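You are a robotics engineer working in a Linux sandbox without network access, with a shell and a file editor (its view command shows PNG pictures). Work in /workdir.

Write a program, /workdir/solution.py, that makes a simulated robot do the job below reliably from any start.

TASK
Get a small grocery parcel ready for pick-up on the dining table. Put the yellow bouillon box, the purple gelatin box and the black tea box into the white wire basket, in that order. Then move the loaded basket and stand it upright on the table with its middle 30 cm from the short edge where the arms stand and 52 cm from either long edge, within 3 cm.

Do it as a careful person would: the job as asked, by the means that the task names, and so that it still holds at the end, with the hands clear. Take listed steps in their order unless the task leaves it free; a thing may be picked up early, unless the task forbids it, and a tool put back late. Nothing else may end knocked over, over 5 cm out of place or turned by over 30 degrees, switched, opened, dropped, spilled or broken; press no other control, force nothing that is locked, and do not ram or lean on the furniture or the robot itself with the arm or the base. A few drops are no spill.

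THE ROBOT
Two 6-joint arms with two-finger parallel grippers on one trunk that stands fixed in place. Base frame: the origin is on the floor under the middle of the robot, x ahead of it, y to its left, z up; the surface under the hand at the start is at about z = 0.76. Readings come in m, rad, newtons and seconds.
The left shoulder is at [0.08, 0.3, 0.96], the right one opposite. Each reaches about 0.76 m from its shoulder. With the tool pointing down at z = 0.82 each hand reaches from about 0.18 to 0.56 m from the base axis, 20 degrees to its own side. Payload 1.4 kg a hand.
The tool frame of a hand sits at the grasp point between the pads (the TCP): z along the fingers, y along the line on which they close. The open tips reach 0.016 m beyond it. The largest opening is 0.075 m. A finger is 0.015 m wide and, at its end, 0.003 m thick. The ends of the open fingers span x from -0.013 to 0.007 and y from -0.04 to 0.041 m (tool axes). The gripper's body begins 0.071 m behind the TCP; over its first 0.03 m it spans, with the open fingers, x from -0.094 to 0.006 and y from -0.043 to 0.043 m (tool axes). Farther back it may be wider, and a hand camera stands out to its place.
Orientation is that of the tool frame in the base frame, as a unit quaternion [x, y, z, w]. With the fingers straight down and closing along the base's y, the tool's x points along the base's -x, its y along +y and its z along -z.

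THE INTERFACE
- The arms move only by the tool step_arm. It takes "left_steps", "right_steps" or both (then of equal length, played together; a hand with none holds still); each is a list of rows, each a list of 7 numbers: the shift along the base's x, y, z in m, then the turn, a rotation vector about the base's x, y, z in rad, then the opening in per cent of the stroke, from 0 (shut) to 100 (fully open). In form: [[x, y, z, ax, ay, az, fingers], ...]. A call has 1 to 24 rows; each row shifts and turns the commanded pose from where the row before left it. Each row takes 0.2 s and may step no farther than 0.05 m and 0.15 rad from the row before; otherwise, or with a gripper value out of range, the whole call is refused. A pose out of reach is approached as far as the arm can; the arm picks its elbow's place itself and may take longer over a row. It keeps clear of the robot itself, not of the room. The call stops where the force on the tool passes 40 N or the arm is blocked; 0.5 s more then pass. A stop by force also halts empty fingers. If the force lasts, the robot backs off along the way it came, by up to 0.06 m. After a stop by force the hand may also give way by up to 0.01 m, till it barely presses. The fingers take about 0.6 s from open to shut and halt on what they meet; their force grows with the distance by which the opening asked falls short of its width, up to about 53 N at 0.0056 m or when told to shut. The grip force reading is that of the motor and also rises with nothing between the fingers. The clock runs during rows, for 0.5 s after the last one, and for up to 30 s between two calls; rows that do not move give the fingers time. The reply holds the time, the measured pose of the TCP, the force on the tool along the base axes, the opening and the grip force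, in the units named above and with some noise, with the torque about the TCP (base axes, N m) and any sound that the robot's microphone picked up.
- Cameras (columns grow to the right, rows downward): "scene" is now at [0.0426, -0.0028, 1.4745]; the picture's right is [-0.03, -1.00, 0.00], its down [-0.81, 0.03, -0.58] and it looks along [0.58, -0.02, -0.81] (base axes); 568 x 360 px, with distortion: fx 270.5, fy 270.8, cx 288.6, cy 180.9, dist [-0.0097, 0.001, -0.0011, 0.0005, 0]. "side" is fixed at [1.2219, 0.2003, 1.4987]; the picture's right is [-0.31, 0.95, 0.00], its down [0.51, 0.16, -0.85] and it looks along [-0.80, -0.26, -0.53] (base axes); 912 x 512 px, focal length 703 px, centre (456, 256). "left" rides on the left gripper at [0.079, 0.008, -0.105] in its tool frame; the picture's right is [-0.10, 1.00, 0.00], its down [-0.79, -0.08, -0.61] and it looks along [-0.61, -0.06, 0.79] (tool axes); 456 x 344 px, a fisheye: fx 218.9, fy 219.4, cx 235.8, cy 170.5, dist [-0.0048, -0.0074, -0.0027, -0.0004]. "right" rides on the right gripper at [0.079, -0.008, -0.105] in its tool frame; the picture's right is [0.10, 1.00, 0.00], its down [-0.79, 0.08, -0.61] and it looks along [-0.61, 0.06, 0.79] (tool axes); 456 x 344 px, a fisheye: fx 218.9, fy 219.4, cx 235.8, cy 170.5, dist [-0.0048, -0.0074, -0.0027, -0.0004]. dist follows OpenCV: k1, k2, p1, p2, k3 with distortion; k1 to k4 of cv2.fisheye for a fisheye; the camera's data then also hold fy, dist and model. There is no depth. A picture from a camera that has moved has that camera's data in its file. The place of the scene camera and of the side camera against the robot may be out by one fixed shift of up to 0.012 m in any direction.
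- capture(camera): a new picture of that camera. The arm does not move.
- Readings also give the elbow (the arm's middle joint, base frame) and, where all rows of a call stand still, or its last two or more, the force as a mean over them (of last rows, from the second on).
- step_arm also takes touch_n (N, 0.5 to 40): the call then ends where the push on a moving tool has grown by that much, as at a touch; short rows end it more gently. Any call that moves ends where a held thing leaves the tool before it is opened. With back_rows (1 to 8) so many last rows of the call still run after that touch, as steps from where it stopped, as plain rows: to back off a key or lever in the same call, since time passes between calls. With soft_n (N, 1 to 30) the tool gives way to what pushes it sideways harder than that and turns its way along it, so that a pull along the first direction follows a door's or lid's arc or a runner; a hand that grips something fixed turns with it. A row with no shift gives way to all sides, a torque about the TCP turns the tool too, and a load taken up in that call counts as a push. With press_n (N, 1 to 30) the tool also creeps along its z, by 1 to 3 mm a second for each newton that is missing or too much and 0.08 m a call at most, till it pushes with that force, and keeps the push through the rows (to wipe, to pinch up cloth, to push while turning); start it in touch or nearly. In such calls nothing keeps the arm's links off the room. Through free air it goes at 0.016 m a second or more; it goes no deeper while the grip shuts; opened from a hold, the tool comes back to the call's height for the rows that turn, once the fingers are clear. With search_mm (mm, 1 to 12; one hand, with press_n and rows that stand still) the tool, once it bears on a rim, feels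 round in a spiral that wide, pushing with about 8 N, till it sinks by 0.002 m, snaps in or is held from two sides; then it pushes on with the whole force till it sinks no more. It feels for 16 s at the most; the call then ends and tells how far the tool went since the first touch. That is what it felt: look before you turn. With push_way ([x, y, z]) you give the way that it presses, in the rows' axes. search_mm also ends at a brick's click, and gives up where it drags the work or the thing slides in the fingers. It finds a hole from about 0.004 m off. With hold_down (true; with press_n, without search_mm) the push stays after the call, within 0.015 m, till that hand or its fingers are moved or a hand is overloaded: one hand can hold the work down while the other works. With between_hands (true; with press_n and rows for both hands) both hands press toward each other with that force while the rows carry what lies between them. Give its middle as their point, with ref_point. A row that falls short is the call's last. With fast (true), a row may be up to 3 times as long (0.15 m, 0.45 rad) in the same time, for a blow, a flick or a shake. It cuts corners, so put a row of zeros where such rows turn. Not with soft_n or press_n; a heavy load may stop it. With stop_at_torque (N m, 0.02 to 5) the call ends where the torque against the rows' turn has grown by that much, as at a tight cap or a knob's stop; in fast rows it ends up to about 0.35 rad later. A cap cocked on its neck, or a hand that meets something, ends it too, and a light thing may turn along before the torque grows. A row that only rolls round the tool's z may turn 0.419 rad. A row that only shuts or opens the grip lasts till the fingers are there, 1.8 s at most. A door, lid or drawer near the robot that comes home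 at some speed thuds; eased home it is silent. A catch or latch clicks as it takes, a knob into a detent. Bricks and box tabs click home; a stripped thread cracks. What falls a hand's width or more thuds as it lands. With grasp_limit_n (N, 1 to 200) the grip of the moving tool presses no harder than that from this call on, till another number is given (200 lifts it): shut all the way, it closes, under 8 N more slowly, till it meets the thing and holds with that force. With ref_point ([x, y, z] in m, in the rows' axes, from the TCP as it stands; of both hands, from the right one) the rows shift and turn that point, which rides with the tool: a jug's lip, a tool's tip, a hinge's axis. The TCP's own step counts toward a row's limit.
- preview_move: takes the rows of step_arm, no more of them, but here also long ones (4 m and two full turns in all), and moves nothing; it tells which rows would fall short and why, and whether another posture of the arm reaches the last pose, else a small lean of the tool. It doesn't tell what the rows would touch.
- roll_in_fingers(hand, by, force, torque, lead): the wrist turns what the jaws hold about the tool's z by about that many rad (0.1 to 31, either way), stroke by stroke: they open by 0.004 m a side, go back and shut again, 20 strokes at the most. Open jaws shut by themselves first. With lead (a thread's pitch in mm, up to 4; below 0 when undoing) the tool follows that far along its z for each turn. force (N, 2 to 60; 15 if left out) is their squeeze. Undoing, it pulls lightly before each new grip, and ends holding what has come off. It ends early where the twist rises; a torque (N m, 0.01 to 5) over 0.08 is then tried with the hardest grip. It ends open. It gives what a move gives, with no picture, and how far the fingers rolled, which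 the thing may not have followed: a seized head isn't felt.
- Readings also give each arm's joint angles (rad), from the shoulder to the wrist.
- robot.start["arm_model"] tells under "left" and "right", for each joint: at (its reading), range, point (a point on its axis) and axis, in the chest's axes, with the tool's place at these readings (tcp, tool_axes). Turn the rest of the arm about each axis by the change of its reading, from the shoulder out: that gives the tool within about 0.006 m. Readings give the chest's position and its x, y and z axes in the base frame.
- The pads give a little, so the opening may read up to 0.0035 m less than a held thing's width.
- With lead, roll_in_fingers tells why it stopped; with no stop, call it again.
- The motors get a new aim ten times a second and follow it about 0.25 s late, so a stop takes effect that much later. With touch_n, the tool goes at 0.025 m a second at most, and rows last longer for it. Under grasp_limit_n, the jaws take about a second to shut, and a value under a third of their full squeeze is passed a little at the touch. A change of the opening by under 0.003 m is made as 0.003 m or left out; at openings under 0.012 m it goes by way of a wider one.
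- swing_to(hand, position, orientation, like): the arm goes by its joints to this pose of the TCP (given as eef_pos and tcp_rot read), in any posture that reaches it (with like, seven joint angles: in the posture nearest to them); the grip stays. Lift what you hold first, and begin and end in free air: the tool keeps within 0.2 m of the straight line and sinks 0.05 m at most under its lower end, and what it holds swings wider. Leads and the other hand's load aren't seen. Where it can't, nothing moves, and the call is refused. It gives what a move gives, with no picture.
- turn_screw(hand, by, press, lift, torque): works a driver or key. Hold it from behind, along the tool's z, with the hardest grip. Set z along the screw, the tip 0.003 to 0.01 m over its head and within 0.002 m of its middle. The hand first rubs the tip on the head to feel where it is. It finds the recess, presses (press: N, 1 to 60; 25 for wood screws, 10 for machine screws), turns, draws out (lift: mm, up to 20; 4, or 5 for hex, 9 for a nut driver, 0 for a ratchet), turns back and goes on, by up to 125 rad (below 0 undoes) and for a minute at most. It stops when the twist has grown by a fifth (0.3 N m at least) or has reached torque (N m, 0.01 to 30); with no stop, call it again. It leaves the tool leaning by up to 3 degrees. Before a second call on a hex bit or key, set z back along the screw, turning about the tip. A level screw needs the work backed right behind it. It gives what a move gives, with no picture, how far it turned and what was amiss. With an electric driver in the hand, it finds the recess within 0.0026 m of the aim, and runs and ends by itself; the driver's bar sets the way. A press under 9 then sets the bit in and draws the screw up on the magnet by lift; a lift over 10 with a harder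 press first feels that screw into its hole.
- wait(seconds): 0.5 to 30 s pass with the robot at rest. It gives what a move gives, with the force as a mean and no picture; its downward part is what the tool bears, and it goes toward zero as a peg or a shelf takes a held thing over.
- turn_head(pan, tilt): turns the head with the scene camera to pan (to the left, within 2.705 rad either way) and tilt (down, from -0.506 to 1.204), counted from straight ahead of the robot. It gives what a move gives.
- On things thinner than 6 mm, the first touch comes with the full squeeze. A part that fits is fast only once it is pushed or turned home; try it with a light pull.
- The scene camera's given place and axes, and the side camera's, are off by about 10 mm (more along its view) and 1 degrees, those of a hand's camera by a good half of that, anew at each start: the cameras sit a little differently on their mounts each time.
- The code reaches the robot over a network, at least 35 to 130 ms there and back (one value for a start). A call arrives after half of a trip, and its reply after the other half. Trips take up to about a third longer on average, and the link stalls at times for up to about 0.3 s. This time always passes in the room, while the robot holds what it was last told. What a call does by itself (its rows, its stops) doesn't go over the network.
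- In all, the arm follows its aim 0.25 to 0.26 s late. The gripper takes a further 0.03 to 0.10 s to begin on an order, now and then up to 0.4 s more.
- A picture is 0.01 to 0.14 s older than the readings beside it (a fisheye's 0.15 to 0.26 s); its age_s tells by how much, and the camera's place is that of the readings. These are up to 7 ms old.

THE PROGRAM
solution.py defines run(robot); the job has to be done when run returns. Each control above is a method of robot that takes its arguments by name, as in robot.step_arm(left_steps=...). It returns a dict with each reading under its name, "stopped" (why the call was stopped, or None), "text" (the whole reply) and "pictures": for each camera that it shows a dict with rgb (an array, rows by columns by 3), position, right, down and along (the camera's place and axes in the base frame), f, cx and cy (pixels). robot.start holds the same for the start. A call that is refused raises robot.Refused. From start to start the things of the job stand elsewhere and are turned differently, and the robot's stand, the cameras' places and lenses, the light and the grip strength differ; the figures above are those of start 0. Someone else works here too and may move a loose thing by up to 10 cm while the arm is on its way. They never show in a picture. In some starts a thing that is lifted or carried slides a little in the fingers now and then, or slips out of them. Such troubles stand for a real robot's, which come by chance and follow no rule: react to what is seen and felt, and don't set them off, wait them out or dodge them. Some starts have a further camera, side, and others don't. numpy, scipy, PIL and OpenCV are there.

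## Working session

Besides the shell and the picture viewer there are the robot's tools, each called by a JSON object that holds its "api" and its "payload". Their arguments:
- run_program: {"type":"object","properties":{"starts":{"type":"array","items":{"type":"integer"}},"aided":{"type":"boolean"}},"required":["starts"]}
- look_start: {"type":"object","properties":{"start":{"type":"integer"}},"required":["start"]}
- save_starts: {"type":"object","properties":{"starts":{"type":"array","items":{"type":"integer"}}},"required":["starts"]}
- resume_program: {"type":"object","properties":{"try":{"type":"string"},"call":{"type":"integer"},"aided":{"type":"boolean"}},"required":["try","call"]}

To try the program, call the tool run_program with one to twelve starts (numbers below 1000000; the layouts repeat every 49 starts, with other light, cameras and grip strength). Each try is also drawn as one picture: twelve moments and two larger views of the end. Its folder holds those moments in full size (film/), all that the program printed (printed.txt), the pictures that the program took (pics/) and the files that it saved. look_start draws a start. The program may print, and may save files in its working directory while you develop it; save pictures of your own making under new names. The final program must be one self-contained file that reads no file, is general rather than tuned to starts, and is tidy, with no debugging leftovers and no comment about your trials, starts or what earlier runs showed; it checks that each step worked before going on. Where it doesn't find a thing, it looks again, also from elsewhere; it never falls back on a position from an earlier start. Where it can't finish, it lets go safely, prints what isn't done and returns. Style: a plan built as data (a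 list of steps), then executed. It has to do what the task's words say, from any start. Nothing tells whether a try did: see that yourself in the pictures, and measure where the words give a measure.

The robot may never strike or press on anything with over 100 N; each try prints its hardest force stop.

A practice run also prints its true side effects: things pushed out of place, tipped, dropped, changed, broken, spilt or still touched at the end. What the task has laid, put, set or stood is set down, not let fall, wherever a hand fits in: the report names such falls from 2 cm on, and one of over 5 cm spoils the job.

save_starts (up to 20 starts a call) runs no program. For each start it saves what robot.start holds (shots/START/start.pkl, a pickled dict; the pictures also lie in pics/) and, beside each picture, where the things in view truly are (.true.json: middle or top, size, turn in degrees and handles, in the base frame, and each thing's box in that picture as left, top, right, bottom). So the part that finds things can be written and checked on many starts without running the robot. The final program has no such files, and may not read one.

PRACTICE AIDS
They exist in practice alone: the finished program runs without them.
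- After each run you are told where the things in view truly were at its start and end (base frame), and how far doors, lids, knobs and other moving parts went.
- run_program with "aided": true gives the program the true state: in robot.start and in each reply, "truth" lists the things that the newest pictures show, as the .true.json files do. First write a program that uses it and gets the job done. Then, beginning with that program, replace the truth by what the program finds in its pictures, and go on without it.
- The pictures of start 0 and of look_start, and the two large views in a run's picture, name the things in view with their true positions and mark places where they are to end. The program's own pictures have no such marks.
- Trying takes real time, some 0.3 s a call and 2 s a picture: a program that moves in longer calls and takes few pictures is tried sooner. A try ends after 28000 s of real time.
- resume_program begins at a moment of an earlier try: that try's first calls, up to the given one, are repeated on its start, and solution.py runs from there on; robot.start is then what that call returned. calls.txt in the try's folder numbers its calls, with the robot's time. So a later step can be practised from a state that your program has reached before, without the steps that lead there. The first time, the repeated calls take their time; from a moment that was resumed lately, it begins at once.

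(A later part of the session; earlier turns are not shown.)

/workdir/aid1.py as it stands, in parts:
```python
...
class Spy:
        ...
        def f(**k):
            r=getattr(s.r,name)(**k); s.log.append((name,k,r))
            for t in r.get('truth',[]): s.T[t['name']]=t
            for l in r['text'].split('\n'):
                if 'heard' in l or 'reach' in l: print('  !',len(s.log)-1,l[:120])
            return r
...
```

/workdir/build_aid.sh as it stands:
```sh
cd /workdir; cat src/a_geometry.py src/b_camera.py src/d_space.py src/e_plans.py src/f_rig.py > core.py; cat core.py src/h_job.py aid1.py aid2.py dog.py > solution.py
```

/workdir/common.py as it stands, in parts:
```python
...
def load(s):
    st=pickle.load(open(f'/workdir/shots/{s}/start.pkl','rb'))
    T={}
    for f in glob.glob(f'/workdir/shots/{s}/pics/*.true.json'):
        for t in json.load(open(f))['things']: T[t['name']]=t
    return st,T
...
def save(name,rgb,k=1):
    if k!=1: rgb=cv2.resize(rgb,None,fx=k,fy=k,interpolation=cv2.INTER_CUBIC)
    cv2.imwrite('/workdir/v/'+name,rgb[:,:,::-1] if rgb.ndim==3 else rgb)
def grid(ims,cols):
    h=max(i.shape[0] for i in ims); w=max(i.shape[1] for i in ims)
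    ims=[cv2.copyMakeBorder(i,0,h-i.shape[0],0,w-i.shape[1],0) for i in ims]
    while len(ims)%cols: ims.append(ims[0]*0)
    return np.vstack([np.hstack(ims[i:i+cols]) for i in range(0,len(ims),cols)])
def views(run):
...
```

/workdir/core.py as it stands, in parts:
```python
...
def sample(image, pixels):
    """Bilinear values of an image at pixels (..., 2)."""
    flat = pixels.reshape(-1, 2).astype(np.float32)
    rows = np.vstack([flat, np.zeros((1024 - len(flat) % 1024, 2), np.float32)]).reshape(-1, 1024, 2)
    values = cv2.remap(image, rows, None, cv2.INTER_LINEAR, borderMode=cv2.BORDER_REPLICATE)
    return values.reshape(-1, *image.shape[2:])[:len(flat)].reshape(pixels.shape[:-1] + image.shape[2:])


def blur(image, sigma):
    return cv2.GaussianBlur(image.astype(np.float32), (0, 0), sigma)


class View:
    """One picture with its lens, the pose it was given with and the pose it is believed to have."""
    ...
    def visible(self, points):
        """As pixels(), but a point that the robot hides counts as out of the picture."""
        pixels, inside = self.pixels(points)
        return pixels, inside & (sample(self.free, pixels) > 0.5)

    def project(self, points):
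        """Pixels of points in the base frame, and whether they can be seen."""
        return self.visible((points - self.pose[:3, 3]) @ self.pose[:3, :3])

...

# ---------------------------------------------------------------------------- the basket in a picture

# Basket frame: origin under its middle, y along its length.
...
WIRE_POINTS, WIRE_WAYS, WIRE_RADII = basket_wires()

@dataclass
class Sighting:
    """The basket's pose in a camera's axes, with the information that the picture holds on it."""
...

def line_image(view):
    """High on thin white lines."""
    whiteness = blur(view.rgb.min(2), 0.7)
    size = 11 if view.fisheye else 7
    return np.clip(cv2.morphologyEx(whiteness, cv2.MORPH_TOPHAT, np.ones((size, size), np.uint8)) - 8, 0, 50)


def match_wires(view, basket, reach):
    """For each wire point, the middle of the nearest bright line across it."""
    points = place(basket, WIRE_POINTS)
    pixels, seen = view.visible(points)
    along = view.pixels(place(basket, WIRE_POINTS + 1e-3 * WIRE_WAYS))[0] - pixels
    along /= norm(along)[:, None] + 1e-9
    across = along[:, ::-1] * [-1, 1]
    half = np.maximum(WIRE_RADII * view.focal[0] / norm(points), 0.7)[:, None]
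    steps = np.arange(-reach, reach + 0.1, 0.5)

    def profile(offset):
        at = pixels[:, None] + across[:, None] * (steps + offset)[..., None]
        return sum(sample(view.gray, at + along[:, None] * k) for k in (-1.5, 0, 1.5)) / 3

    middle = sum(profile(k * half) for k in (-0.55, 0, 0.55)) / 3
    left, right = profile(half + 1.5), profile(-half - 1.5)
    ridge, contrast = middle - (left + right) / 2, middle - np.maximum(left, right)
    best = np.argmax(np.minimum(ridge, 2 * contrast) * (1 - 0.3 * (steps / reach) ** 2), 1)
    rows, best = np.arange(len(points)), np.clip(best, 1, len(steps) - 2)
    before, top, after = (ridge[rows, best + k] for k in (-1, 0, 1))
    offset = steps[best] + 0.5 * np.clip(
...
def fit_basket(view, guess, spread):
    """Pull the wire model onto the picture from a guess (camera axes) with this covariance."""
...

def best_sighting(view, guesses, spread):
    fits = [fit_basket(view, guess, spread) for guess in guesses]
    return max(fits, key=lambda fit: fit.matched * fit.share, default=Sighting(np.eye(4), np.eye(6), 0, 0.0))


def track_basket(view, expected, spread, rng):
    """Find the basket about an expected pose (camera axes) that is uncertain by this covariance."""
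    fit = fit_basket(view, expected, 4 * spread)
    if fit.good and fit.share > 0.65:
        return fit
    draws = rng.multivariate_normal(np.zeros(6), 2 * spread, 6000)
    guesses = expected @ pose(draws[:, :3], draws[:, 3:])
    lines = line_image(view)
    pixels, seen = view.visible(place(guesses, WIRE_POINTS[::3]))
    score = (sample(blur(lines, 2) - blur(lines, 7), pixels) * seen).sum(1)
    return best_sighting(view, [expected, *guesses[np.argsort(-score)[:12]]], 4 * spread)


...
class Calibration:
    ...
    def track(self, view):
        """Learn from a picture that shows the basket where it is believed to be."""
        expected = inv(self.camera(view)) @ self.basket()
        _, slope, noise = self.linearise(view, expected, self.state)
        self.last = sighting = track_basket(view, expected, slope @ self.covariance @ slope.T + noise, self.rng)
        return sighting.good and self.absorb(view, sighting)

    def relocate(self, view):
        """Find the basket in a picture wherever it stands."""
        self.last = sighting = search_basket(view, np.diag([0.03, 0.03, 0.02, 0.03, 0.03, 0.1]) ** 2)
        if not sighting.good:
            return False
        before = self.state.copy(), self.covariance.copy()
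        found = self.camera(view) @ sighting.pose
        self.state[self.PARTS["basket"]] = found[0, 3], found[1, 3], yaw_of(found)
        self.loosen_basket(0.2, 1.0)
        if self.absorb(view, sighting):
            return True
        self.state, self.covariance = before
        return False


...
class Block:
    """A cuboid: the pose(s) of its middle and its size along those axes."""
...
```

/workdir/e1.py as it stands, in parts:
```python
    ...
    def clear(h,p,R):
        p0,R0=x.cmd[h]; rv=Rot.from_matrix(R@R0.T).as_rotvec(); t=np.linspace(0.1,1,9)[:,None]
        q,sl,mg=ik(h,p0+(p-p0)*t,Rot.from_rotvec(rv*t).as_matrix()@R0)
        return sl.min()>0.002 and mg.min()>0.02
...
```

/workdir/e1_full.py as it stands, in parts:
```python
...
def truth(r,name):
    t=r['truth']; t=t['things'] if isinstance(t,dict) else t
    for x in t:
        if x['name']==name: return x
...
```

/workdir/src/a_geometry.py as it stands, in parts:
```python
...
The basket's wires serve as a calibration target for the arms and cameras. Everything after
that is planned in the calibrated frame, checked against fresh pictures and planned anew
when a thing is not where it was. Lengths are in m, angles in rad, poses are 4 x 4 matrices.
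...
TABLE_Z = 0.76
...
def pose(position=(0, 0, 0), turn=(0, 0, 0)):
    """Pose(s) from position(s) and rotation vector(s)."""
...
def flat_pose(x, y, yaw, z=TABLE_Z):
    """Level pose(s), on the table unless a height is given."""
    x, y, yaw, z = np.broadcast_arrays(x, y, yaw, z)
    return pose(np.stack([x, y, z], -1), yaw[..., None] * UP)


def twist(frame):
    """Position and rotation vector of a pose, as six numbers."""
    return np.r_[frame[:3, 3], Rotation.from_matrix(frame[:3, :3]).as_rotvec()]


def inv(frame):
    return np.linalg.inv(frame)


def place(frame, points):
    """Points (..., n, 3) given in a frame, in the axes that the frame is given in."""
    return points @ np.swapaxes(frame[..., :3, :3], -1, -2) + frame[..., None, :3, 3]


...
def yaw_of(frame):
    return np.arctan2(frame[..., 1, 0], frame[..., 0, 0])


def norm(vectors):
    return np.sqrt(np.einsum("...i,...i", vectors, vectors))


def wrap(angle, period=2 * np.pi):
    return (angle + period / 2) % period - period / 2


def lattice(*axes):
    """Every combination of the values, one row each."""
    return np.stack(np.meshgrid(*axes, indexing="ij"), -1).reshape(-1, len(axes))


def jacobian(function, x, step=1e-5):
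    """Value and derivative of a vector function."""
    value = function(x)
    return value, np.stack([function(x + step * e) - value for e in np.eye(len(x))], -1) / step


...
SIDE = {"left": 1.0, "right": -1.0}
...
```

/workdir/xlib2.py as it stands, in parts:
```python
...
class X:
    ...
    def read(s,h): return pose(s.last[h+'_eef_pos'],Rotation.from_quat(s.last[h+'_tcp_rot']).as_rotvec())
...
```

```bash
cd /workdir; cat > ds.py <<'E'
from common import *; from core import *
NAMES=['bouillon box','box of gelatin','box of black tea']
RUNS=[r for r in sorted(os.listdir('runs')) if r.startswith('010')]
def tblock(t): return Block(flat_pose(*t['centre'][:2],np.radians(t['yaw']),t['centre'][2]),np.array(t['size']))
E
cat > t8.py <<'E'
from ds import *
k=.0005; M=.006
FACES={'top':([1,0,0],[0,-1,0],[0,0,1]),'front':([1,0,0],[0,0,-1],[0,-1,0]),'back':([-1,0,0],[0,0,-1],[0,1,0]),'endp':([0,1,0],[0,0,-1],[1,0,0]),'endm':([0,-1,0],[0,0,-1],[-1,0,0])}
acc={}
for run in RUNS:
    c,vs,log=views(run)
    for v in vs:
        if v.camera not in SIDE: continue
        for n in NAMES:
            t=v.truth.get(n)
            if not t or t.get('tilt',0)>1 or t['centre'][2]>.8: continue
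            b=tblock(t); sz=b.size
            for fn,(a,d,nn) in FACES.items():
                a,d,nn=map(np.array,(a,d,nn)); w,h=abs(a)@sz,abs(d)@sz; e=v.pose[:3,3]-place(b.pose,(nn*sz/2)[None])[0]; cs=b.pose[:3,:3]@nn@e/norm(e)
                if cs<.3 or norm(e)>.4: continue
                ys,xs=np.arange(-h/2-M+k/2,h/2+M,k),np.arange(-w/2-M+k/2,w/2+M,k); G=lattice(ys,xs); P=place(b.pose,G[:,:1]*d+G[:,1:]*a+nn*sz/2); px,ok=v.project(P)
                if ok.all(): acc.setdefault((n,fn),[]).append((cs*v.focal[0]/norm(e),sample(v.rgb,px).reshape(len(ys),len(xs),3),run,v.i))
ims=[]
for n in NAMES:
    for fn in FACES:
        L=sorted(acc.get((n,fn),[]),key=lambda a:-a[0])[:3]; print(n,fn,len(acc.get((n,fn),[])),[(round(l[0]),l[2][9:],l[3]) for l in L])
        for j in range(3):
            if j<len(L):
                im=np.clip(L[j][1],0,255).astype(np.uint8).copy(); m=int(M/k); cv2.rectangle(im,(m,m),(im.shape[1]-m,im.shape[0]-m),(0,255,0),1); ims.append(im)
            else: ims.append(np.zeros((10,10,3),np.uint8))
ims=[ims[3*i+j] for b in range(3) for j in range(3) for i in range(5*b,5*b+5)]
save('a.png',grid(ims,5))
E
python3 t8.py
```

```text
bouillon box top 41 [(1381, '29', 71), (1372, '48', 102), (1351, '0', 43)]
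bouillon box front 4 [(439, '0', 39), (377, '29', 39), (363, '13', 11)]
bouillon box back 10 [(420, '6', 39), (379, '7', 38), (361, '48', 40)]
bouillon box endp 7 [(1025, '1', 43), (486, '9', 44), (410, '6', 15)]
bouillon box endm 5 [(544, '48', 45), (535, '48', 62), (480, '12', 38)]
box of gelatin top 40 [(1409, '13', 73), (1381, '41', 69), (1304, '29', 99)]
box of gelatin front 10 [(581, '6', 61), (580, '6', 57), (555, '4', 62)]
box of gelatin back 10 [(400, '29', 95), (366, '48', 122), (313, '48', 23)]
box of gelatin endp 10 [(524, '1', 65), (474, '6', 72), (359, '4', 68)]
box of gelatin endm 7 [(1177, '7', 70), (305, '32', 29), (288, '7', 66)]
box of black tea top 87 [(1103, '0', 143), (1036, '32', 131), (1029, '32', 146)]
box of black tea front 24 [(912, '7', 131), (894, '48', 145), (884, '48', 141)]
box of black tea back 49 [(1134, '41', 152), (1104, '41', 154), (999, '41', 168)]
box of black tea endp 58 [(1533, '41', 185), (1497, '7', 194), (1438, '7', 209)]
box of black tea endm 21 [(847, '4', 129), (614, '0', 73), (613, '0', 68)]
```

View /workdir/v/a.png

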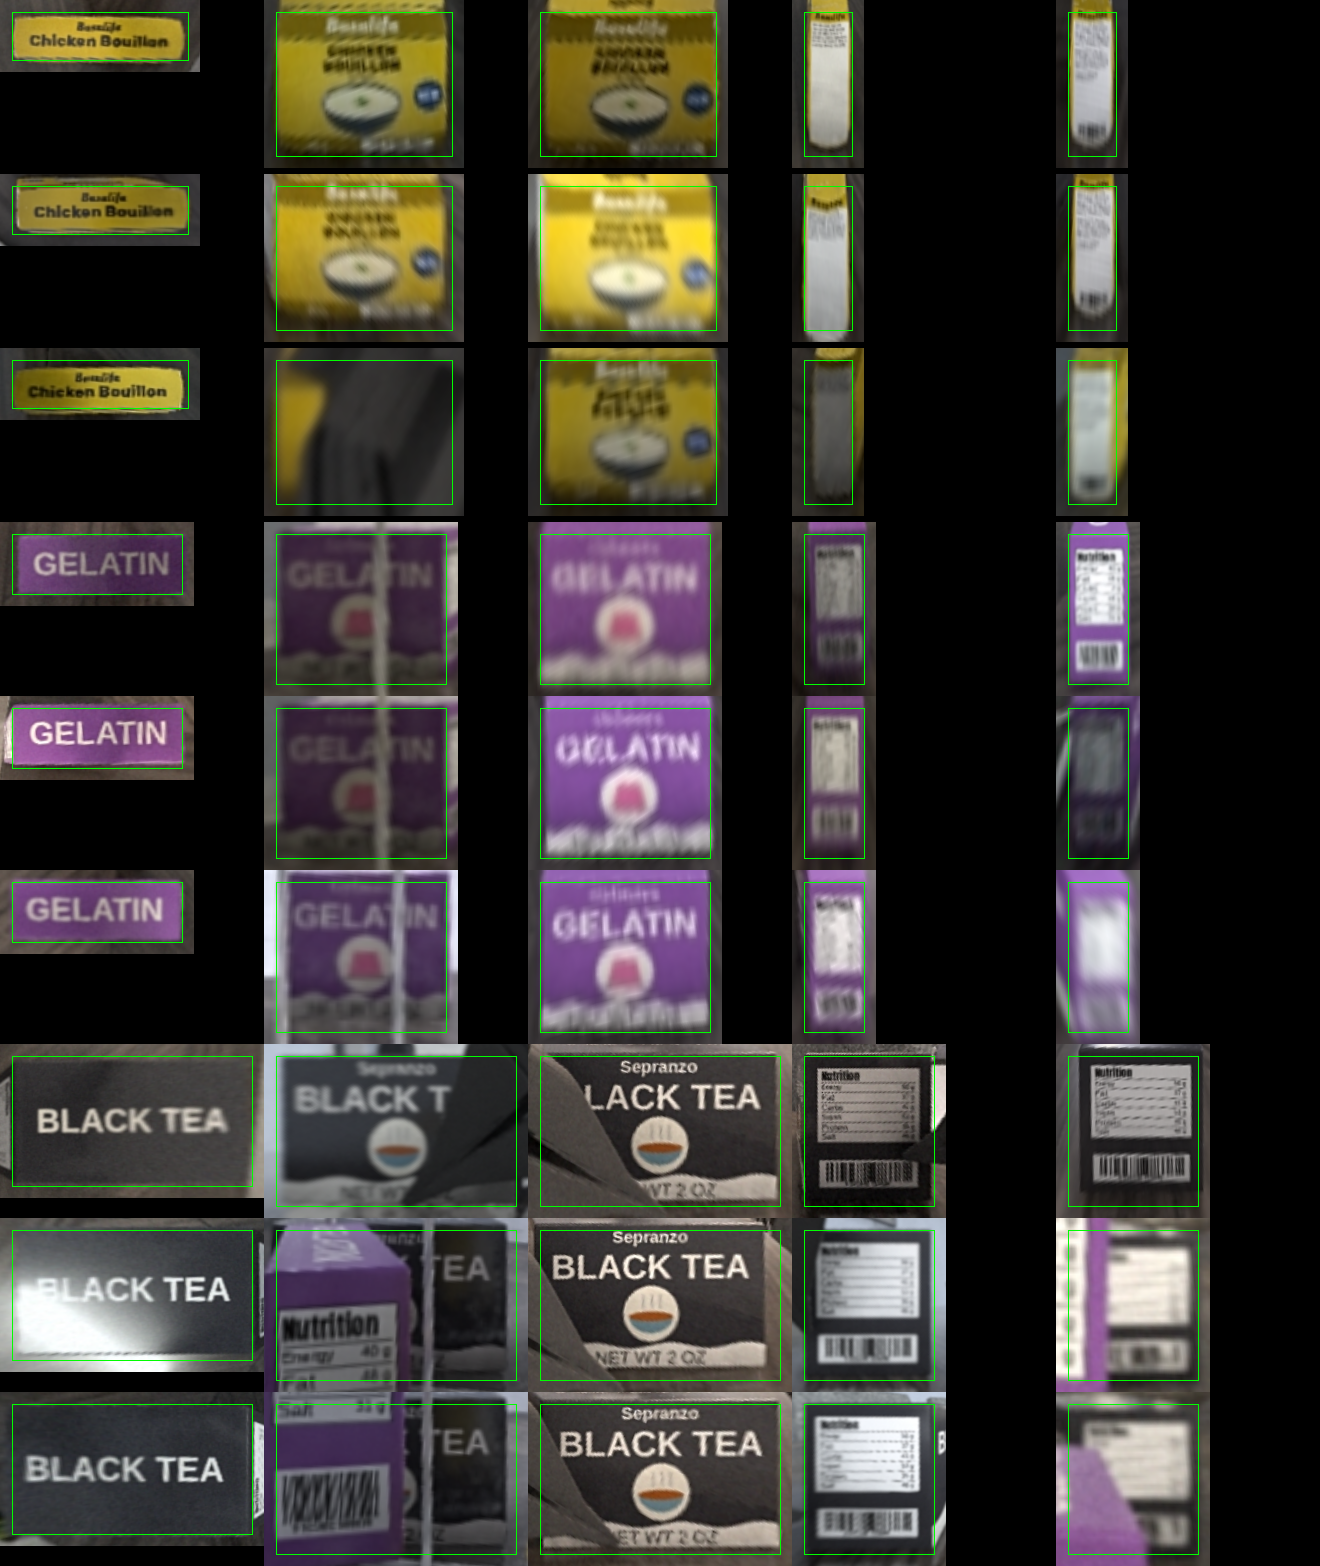

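```bash
cd /workdir; python3 - <<'E'
import re
s=open('src/b_camera.py').read()
# split generic line fitting from the basket
old=s[s.index('@dataclass\nclass Sighting'):s.index('def track_basket')]
new='''def line_image(view):
    """High on thin white lines."""
    whiteness = blur(view.rgb.min(2), 0.7)
    size = 11 if view.fisheye else 7
    return np.clip(cv2.morphologyEx(whiteness, cv2.MORPH_TOPHAT, np.ones((size, size), np.uint8)) - 8, 0, 50)


def match_wires(view, basket, reach):
    """For each wire point, the middle of the nearest bright line across it."""
    scan = Scan(view, basket, WIRE_POINTS, WIRE_WAYS, reach)
    half = np.maximum(WIRE_RADII * view.focal[0] / norm(place(basket, WIRE_POINTS)), 0.7)[:, None]
    middle = sum(scan.profile(view.gray, k * half) for k in (-0.55, 0, 0.55)) / 3
    left, right = scan.profile(view.gray, half + 1.5), scan.profile(view.gray, -half - 1.5)
    ridge, contrast = middle - (left + right) / 2, middle - np.maximum(left, right)
    return scan.settle(np.minimum(ridge, 2 * contrast), contrast > 10, ridge)


def best_basket(view, guesses, spread):
    fits = [fit_lines(view, match_wires, guess, spread) for guess in guesses]
    return max(fits, key=lambda fit: fit.matched * fit.share, default=UNSEEN)


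def is_basket(sighting):
    return sighting.matched >= 70 and sighting.share >= 0.45


'''
s=s.replace(old,new)
s=s.replace("fit = fit_basket(view, expected, 4 * spread)\n    if fit.good and","fit = fit_lines(view, match_wires, expected, 4 * spread)\n    if is_basket(fit) and").replace('best_sighting(','best_basket(')
s=s.replace("return sighting.good and self","return is_basket(sighting) and self").replace("if not sighting.good:","if not is_basket(sighting):")
gen='''class Scan:
    """Short runs of pixels across the lines of a model that has this pose in a camera's axes."""

    def __init__(self, view, frame, points, ways, reach):
        self.points, self.reach = points, reach
        self.pixels, self.seen = view.visible(place(frame, points))
        along = view.pixels(place(frame, points + 1e-3 * ways))[0] - self.pixels
        self.along = along / (norm(along)[:, None] + 1e-9)
        self.across = self.along[:, ::-1] * [-1, 1]
        self.steps = np.arange(-reach, reach + 0.1, 0.5)

    def profile(self, image, offset):
        at = self.pixels[:, None] + self.across[:, None] * (self.steps + offset)[..., None]
        return sum(sample(image, at + self.along[:, None] * k) for k in (-1.5, 0, 1.5)) / 3

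    def settle(self, strength, clear, shape):
        """Note where each line truly runs: at the top of the shape, where it is strongest and near."""
        best = np.argmax(strength * (1 - 0.3 * (self.steps / self.reach) ** 2), 1)
        rows, best = np.arange(len(best)), np.clip(best, 1, len(self.steps) - 2)
        before, top, after = (shape[rows, best + k] for k in (-1, 0, 1))
        offset = self.steps[best] + 0.5 * np.clip(
            (before - after) / (2 * np.minimum(before - 2 * top + after, -1e-6)), -1, 1)
        self.targets = self.pixels + self.across * offset[:, None]
        self.found = self.seen & clear[rows, best] & (np.abs(offset) < self.reach - 0.4)
        return self


@dataclass
class Sighting:
    """A thing's pose in a camera's axes, with the information that the picture holds on it."""
    pose: np.ndarray
    information: np.ndarray
    matched: int
    share: float


UNSEEN = Sighting(np.eye(4), np.eye(6), 0, 0.0)


def fit_lines(view, match, guess, spread, scale=1.0):
    """Pull a model's lines onto the picture from a guess (camera axes) with this covariance."""
    frame, stiffness = guess, np.linalg.inv(spread)
    for reach in np.round(scale * np.array([6, 6, 5, 4, 3, 3, 2, 2])):
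        scan = match(view, frame, reach)
        found = scan.found
        if found.sum() < 12:
            return UNSEEN

        def misses(x):
            pixels = view.pixels(place(frame @ pose(x[:3], x[3:]), scan.points[found]))[0]
            return ((pixels - scan.targets[found]) * scan.across[found]).sum(1)

        for _ in range(2):
            error, slope = jacobian(misses, np.zeros(6))
            weighted = slope.T / (1 + (4 * error / reach) ** 2) / (0.6 * scale) ** 2
            step = -np.linalg.solve(weighted @ slope + stiffness,
                                    weighted @ error + stiffness @ twist(inv(guess) @ frame))
            frame = frame @ pose(step[:3], step[3:])
    matched = int((np.abs(error) < 0.7 * scale).sum())
    return Sighting(frame, weighted @ slope, matched, matched / scan.seen.sum())


# ---------------------------------------------------------------------------- the basket in a picture
'''
s=s.replace("# ---------------------------------------------------------------------------- the basket in a picture\n",gen)
open('src/b_camera.py','w').write(s)
E
cat > src/c_boxes.py <<'E'
# ---------------------------------------------------------------------------- the boxes in a picture


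def yellowness(rgb):
    return (rgb[..., :2].min(-1) - rgb[..., 2]) / (rgb.max(-1) + 15) / 0.5


def purpleness(rgb):
    return (rgb[..., ::2].min(-1) - rgb[..., 1]) / (rgb.max(-1) + 15) / 0.2


def blackness(rgb):
    light = np.log(rgb[..., 0] + 10)
    return 0.45 + (blur(light, 25) - light) / 1.0


class Carton:
    """A kind of box: its size, how its colour is told and the white print on its faces.

    A patch of print is (axis of its face, half width, lower edge, upper edge, whiteness).
    """

    def __init__(self, size, tint, patches):
        self.size, self.tint = np.array(size), tint
        cells, edges = [], []
        for face in range(3):
            u, v = np.delete(np.eye(3), face, 0)
            wide, high = u @ self.size / 2, v @ self.size / 2
            own = [patch[1:] for patch in patches if patch[0] == face]
            cells += self.face_cells(face, u, v, wide, high, own)
            for printed, (half, low, top, _) in [(0, (wide, -high, high, 0)), *((1, patch) for patch in own)]:
                for middle, out, way, length in ((low * v, -v, u, 2 * half), (top * v, v, u, 2 * half), *(
                        (s * half * u + (low + top) / 2 * v, s * u, v, top - low) for s in (1, -1))):
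                    if not printed or middle @ out < np.abs(out) @ self.size / 2 - 0.001:
                        count = round(length / 0.005)
                        edges += [(face, printed, *(middle + way * length * ((i + 0.5) / count - 0.5)), *way, *out)
                                  for i in range(count)]
        cells, edges = np.array(cells), np.array(edges)
        self.cell_faces, self.cells = np.eye(3)[cells[:, 0].astype(int)], cells[:, 3:]
        self.cell_areas, self.cell_whites = cells[:, 1], cells[:, 2]
        self.edge_faces, self.printed = np.eye(3)[edges[:, 0].astype(int)], edges[:, 1] > 0
        self.edges, self.ways, self.outs = edges[:, 2:5], edges[:, 5:8], edges[:, 8:]

    @staticmethod
    def face_cells(face, u, v, wide, high, patches):
        """A face cut into cells: (face, area, whiteness, place on the face) for each."""
        columns, rows = max(round(wide / 0.008), 4), max(round(high / 0.004), 4)
        fine = lattice(*((np.arange(5 * n) + 0.5) / (2.5 * n) * half - half for n, half in ((columns, wide), (rows, high))))
        white = sum((whiteness * ((np.abs(fine[:, 0]) < half) & (fine[:, 1] > low) & (fine[:, 1] < top))
                     for half, low, top, whiteness in patches), np.zeros(len(fine)))
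        cells = np.c_[white, fine].reshape(columns, 5, rows, 5, 3).mean((1, 3)).reshape(-1, 3)
        return [(face, 4 * wide * high / len(cells), white, *(a * u + b * v)) for white, a, b in cells]


CARTONS = {
    "bouillon box": Carton((0.086, 0.024, 0.072), yellowness, [
        (0, 0.01, -0.036, 0.03, 0.9), (1, 0.016, -0.015, -0.001, 0.7)]),
    "gelatin box": Carton((0.085, 0.03, 0.075), purpleness, [
        (0, 0.012, -0.0075, 0.03, 0.85), (0, 0.012, -0.03, -0.0165, 0.6), (2, 0.034, -0.006, 0.006, 0.45),
        (1, 0.035, 0.0085, 0.02, 0.45), (1, 0.0125, -0.021, 0.004, 0.6), (1, 0.0425, -0.0375, -0.025, 0.8)]),
    "tea box": Carton((0.12, 0.065, 0.075), blackness, [
        (0, 0.026, -0.0075, 0.03, 0.85), (0, 0.026, -0.03, -0.0165, 0.6), (2, 0.049, -0.006, 0.006, 0.45),
        (1, 0.05, 0.0085, 0.02, 0.45), (1, 0.0125, -0.021, 0.004, 0.7), (1, 0.06, -0.0375, -0.025, 0.8)])}


class BoxFinder:
    """Finds one kind of box in one picture, first by its colour and print and then by its edges."""

    def __init__(self, view, carton):
        self.view, self.carton = view, carton
        rgb = blur(view.rgb, 0.7)
        self.layers = np.dstack([np.log(rgb.min(2) + 12), np.clip(carton.tint(rgb), 0, 1), np.log(rgb.max(2) + 12)])

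    def eye(self, frames):
        """The camera's place in the axes of boxes with these poses (camera axes)."""
        return -(frames[..., None, :3, 3] @ frames[..., :3, :3])

    def likeness(self, frames, layers):
        """How well the picture agrees with boxes at these poses, and how many pixels each one covers."""
        carton, eye = self.carton, self.eye(frames)
        faces, white = carton.cell_faces.astype(np.float32), carton.cell_whites.astype(np.float32)
        points = place(frames, carton.cells + faces * np.sign(eye) * carton.size / 2).astype(np.float32)
        pixels, seen = self.view.visible(points)
        slant = np.maximum(np.abs(eye[:, 0]) - carton.size / 2, 0) @ faces.T
        area = (seen * carton.cell_areas * slant * self.view.focal[0] ** 2 / norm(points) ** 3).astype(np.float32)
        light, tint = np.moveaxis(sample(layers, pixels), -1, 0)[:2]
        total = area @ faces + 1e-3

        def mean(values):
            return (area * values) @ faces / total

        match = (mean(light * white) - mean(light) * mean(white)) / np.sqrt(
            (mean(light ** 2) - mean(light) ** 2 + 0.006) * (mean(white ** 2) - mean(white) ** 2 + 0.002))
        agreement = match * np.abs(match) + mean((1 - white) * (tint - 0.45))
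        return (agreement * total).sum(1) / total.sum(1), total.sum(1)

    def match(self, view, frame, reach):
        """For each point on the box's outline and print, the nearest step of the right kind across it."""
        carton, eye = self.carton, self.eye(frame)[0]
        points = carton.edges + carton.edge_faces * np.sign(eye) * carton.size / 2
        scan = Scan(view, frame, points, carton.ways, reach)
        outward = ((view.pixels(place(frame, points + 1e-3 * carton.outs))[0] - scan.pixels) * scan.across).sum(1)
        crease = carton.outs @ eye > np.abs(carton.outs) @ carton.size / 2
        facing = carton.edge_faces @ (np.abs(eye) - carton.size / 2) / norm(eye - points)
        scan.seen &= np.where(carton.printed, facing > 0.25, (facing > 0) & ~crease)
        inward = -np.sign(outward)[:, None]
        white, tint, light = np.moveaxis(scan.profile(self.layers, inward) - scan.profile(self.layers, -inward), -1, 0)
        step = np.where(carton.printed[:, None], white, np.maximum(tint, 0) + 0.5 * np.abs(light))
        return scan.settle(step, step > 0.1, step)

    def scores(self, frames, layers):
        likeness, area = np.concatenate([self.likeness(part, layers) for part in np.array_split(
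            frames, len(frames) // 2000 + 1)], 1)
        return likeness * area ** 0.25

    def find(self, guesses, sigma, tries=4):
        """The best fit near any of the guesses (base frame), which is free by sigma in the box's own axes."""
        frames = inv(self.view.pose) @ guesses
        frames = frames[self.view.pixels(frames[:, :3, 3])[1] | (norm(frames[:, :3, 3]) < 0.25)]
        if not len(frames):
            return None
        size = self.view.focal[0] / np.median(norm(frames[:, :3, 3]))
        layers = blur(self.layers, max(0.003 * size, 0.8))
        scores, fits = self.scores(frames, layers), []
        for _ in range(tries):
            frame = frames[scores.argmax()]
            scores[norm(place(frames, self.carton.cells[:1])[:, 0] - place(frame, self.carton.cells[:1])) < 0.012] = -np.inf
            scale = max(0.0012 * self.view.focal[0] / norm(frame[:3, 3]), 0.8)
            fit = fit_lines(self.view, self.match, frame, np.diag(sigma) ** 2, scale)
            if fit.matched:
                fit.likeness, fit.area = np.ravel(self.likeness(fit.pose[None], layers))
                fits.append(fit)
        return max(fits, key=lambda fit: fit.likeness * fit.share * fit.area ** 0.25, default=None)

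E
cat > build_core.sh <<'E'
cd /workdir; cat src/a_geometry.py src/b_camera.py src/c_boxes.py src/d_space.py src/e_plans.py src/f_rig.py > core.py
E
sh build_core.sh
cat >> ds.py <<'E'
MINE=dict(zip(NAMES,CARTONS))
def err(T,t):
    b=tblock(t); return np.r_[(T-b.pose)[:3,3]*1000,np.degrees(wrap(yaw_of(T)-yaw_of(b.pose),np.pi))]
def outline(im,v,T,size,col=(0,255,0),k=1):
    C=lattice([-1,1],[-1,1],[-1,1])*size/2
    for i in range(8):
        for j in range(i):
            if (C[i]!=C[j]).sum()==1:
                px,ok=v.pixels(place(inv(v.pose)@T,np.linspace(C[i],C[j],6))); cv2.polylines(im,[np.round(((px+.5)*k-.5)*8).astype(np.int32)],False,col,1,cv2.LINE_AA,3)
E
cat > t9.py <<'E'
from ds import *; import time,sys
tex,SV=pickle.load(open('tex.pkl','rb')); P={(s,c):p for s,c,p in SV}
G=lattice(np.arange(.25,.95,.01),np.arange(-.65,.65,.01),np.radians(np.arange(0,180,15)))
for s in STARTS[int(sys.argv[1])::int(sys.argv[2])]:
    st,T=load(s); v=View('scene',st['pictures']['scene']); v.pose=P.get((s,'scene'),v.given); out=f'{s:3d} {int((s,"scene") in P)}'
    for n in NAMES:
        c=CARTONS[MINE[n]]; t0=time.time(); f=BoxFinder(v,c).find(flat_pose(*G.T,TABLE_Z+c.size[2]/2),[.02,.02,.002,.01,.01,.3],6)
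        if f is None: out+=' | none'; continue
        e=err(v.pose@f.pose,T[n]); out+=f" | {e.round().astype(int)} l{f.likeness:.2f} s{f.share:.2f} a{f.area:.0f} {time.time()-t0:.0f}s"+(' BAD' if norm(e[:2])>15 or abs(e[3])>12 else '')
    print(out,flush=True)
E
OMP_NUM_THREADS=1 timeout 500 python3 t9.py 0 6
```

```text
  0 1 | [27 10  1 -6] l0.07 s0.33 a462 1s BAD | [-1 -1  1  0] l0.31 s0.47 a590 1s | [-127  -61    0    7] l0.42 s0.14 a1036 2s BAD
  6 1 | [0 1 1 0] l0.44 s0.83 a326 1s | [ 0 -1  2  0] l0.86 s0.87 a398 1s | [-190  -90    0   55] l0.50 s0.30 a1034 1s BAD
 12 1 | [ 0  0  0 -1] l0.26 s0.70 a288 1s | [0 0 2 2] l0.69 s0.59 a284 1s | [-25 370   2  45] l0.49 s0.43 a690 2s BAD
 18 1 | [-1  2  0 -3] l0.21 s0.60 a212 1s | [-1 -2  2  0] l0.79 s0.50 a295 1s | [0 0 1 1] l0.84 s0.39 a694 2s
 24 1 | [-2 -1  1  0] l0.59 s0.61 a325 1s | [-1  2  2  1] l0.82 s0.77 a301 1s | [-146   69    1   34] l0.48 s0.24 a727 2s BAD
 30 1 | [ 0 -1  1  2] l0.47 s0.72 a377 1s | [0 0 4 0] l0.78 s0.73 a560 1s | [-82 519   0 -16] l0.47 s0.44 a803 1s BAD
 36 1 | [-14 -30   0  54] l-0.03 s0.25 a497 1s BAD | [0 0 1 0] l0.38 s0.79 a751 1s | [-303  110   -2   82] l0.59 s0.61 a1583 1s BAD
 43 1 | [ 1 -1  1  0] l0.55 s0.79 a675 1s | [-1  1  3 -3] l0.30 s0.61 a685 1s | [ 4  2 -2  2] l0.58 s0.39 a1589 2s
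110 1 | [ 1  0  0 -2] l0.41 s0.77 a363 1s | [-1 -1  3  0] l0.81 s0.74 a392 1s | [ 57 457   0  44] l0.48 s0.43 a856 2s BAD
```

```bash
cd /workdir; cat > t10.py <<'E'
from ds import *; import time,sys
tex,SV=pickle.load(open('tex.pkl','rb')); P={(s,c):p for s,c,p in SV}
G=lattice(np.arange(.25,.95,.01),np.arange(-.65,.65,.01),np.radians(np.arange(0,180,15))); ims=[]
for s in map(int,sys.argv[1:]):
    st,T=load(s); v=View('scene',st['pictures']['scene']); v.pose=P.get((s,'scene'),v.given); out=f'{s:3d}'; im=cv2.resize(v.rgb.astype(np.uint8),None,fx=1.7,fy=1.7,interpolation=cv2.INTER_CUBIC)
    for n in NAMES:
        c=CARTONS[MINE[n]]; F=BoxFinder(v,c); f=F.find(flat_pose(*G.T,TABLE_Z+c.size[2]/2),[.02,.02,.002,.01,.01,.3],6)
        outline(im,v,v.pose@f.pose,c.size,(255,0,0),1.7)
        g=F.find(tblock(T[n]).pose[None],[.02,.02,.002,.01,.01,.3],1)
        if g: out+=f" | {err(v.pose@g.pose,T[n]).round().astype(int)} l{g.likeness:.2f} s{g.share:.2f} a{g.area:.0f} vs l{f.likeness:.2f} s{f.share:.2f}"
    print(out,flush=True); ims.append(im)
save('a.png',grid(ims,2))
E
OMP_NUM_THREADS=1 timeout 500 python3 t10.py 0 6 12 24 30 36
```

```text
  0 | [ 2 -2  1  0] l0.05 s0.48 a490 vs l0.07 s0.33 | [-1 -1  1  0] l0.30 s0.47 a590 vs l0.31 s0.47 | [ 1 -1 -1  1] l0.40 s0.58 a957 vs l0.42 s0.14
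  6 | [0 1 1 0] l0.44 s0.82 a325 vs l0.44 s0.83 | [ 0 -2  2  0] l0.85 s0.87 a398 vs l0.86 s0.87 | [-1 11 -1  2] l0.39 s0.34 a1008 vs l0.50 s0.30
 12 | [ 0  0  0 -2] l0.26 s0.69 a288 vs l0.26 s0.70 | [0 0 2 1] l0.69 s0.58 a284 vs l0.69 s0.59 | [16 -1  0  5] l0.26 s0.26 a721 vs l0.49 s0.43
 24 | [-3 -1  1  0] l0.59 s0.60 a325 vs l0.59 s0.61 | [-1  2  2  1] l0.82 s0.77 a301 vs l0.82 s0.77 | [0 2 0 1] l0.62 s0.39 a745 vs l0.48 s0.24
 30 | [ 0 -1  1  2] l0.48 s0.72 a377 vs l0.47 s0.72 | [0 0 3 0] l0.76 s0.72 a559 vs l0.78 s0.73 | [ 2  2 -1 -1] l0.62 s0.37 a1238 vs l0.47 s0.44
 36 | [-2 -7  0 -6] l-0.09 s0.47 a696 vs l-0.03 s0.25 | [0 0 1 0] l0.38 s0.78 a750 vs l0.38 s0.79 | [-5  1  1  0] l0.50 s0.45 a1770 vs l0.59 s0.61
```

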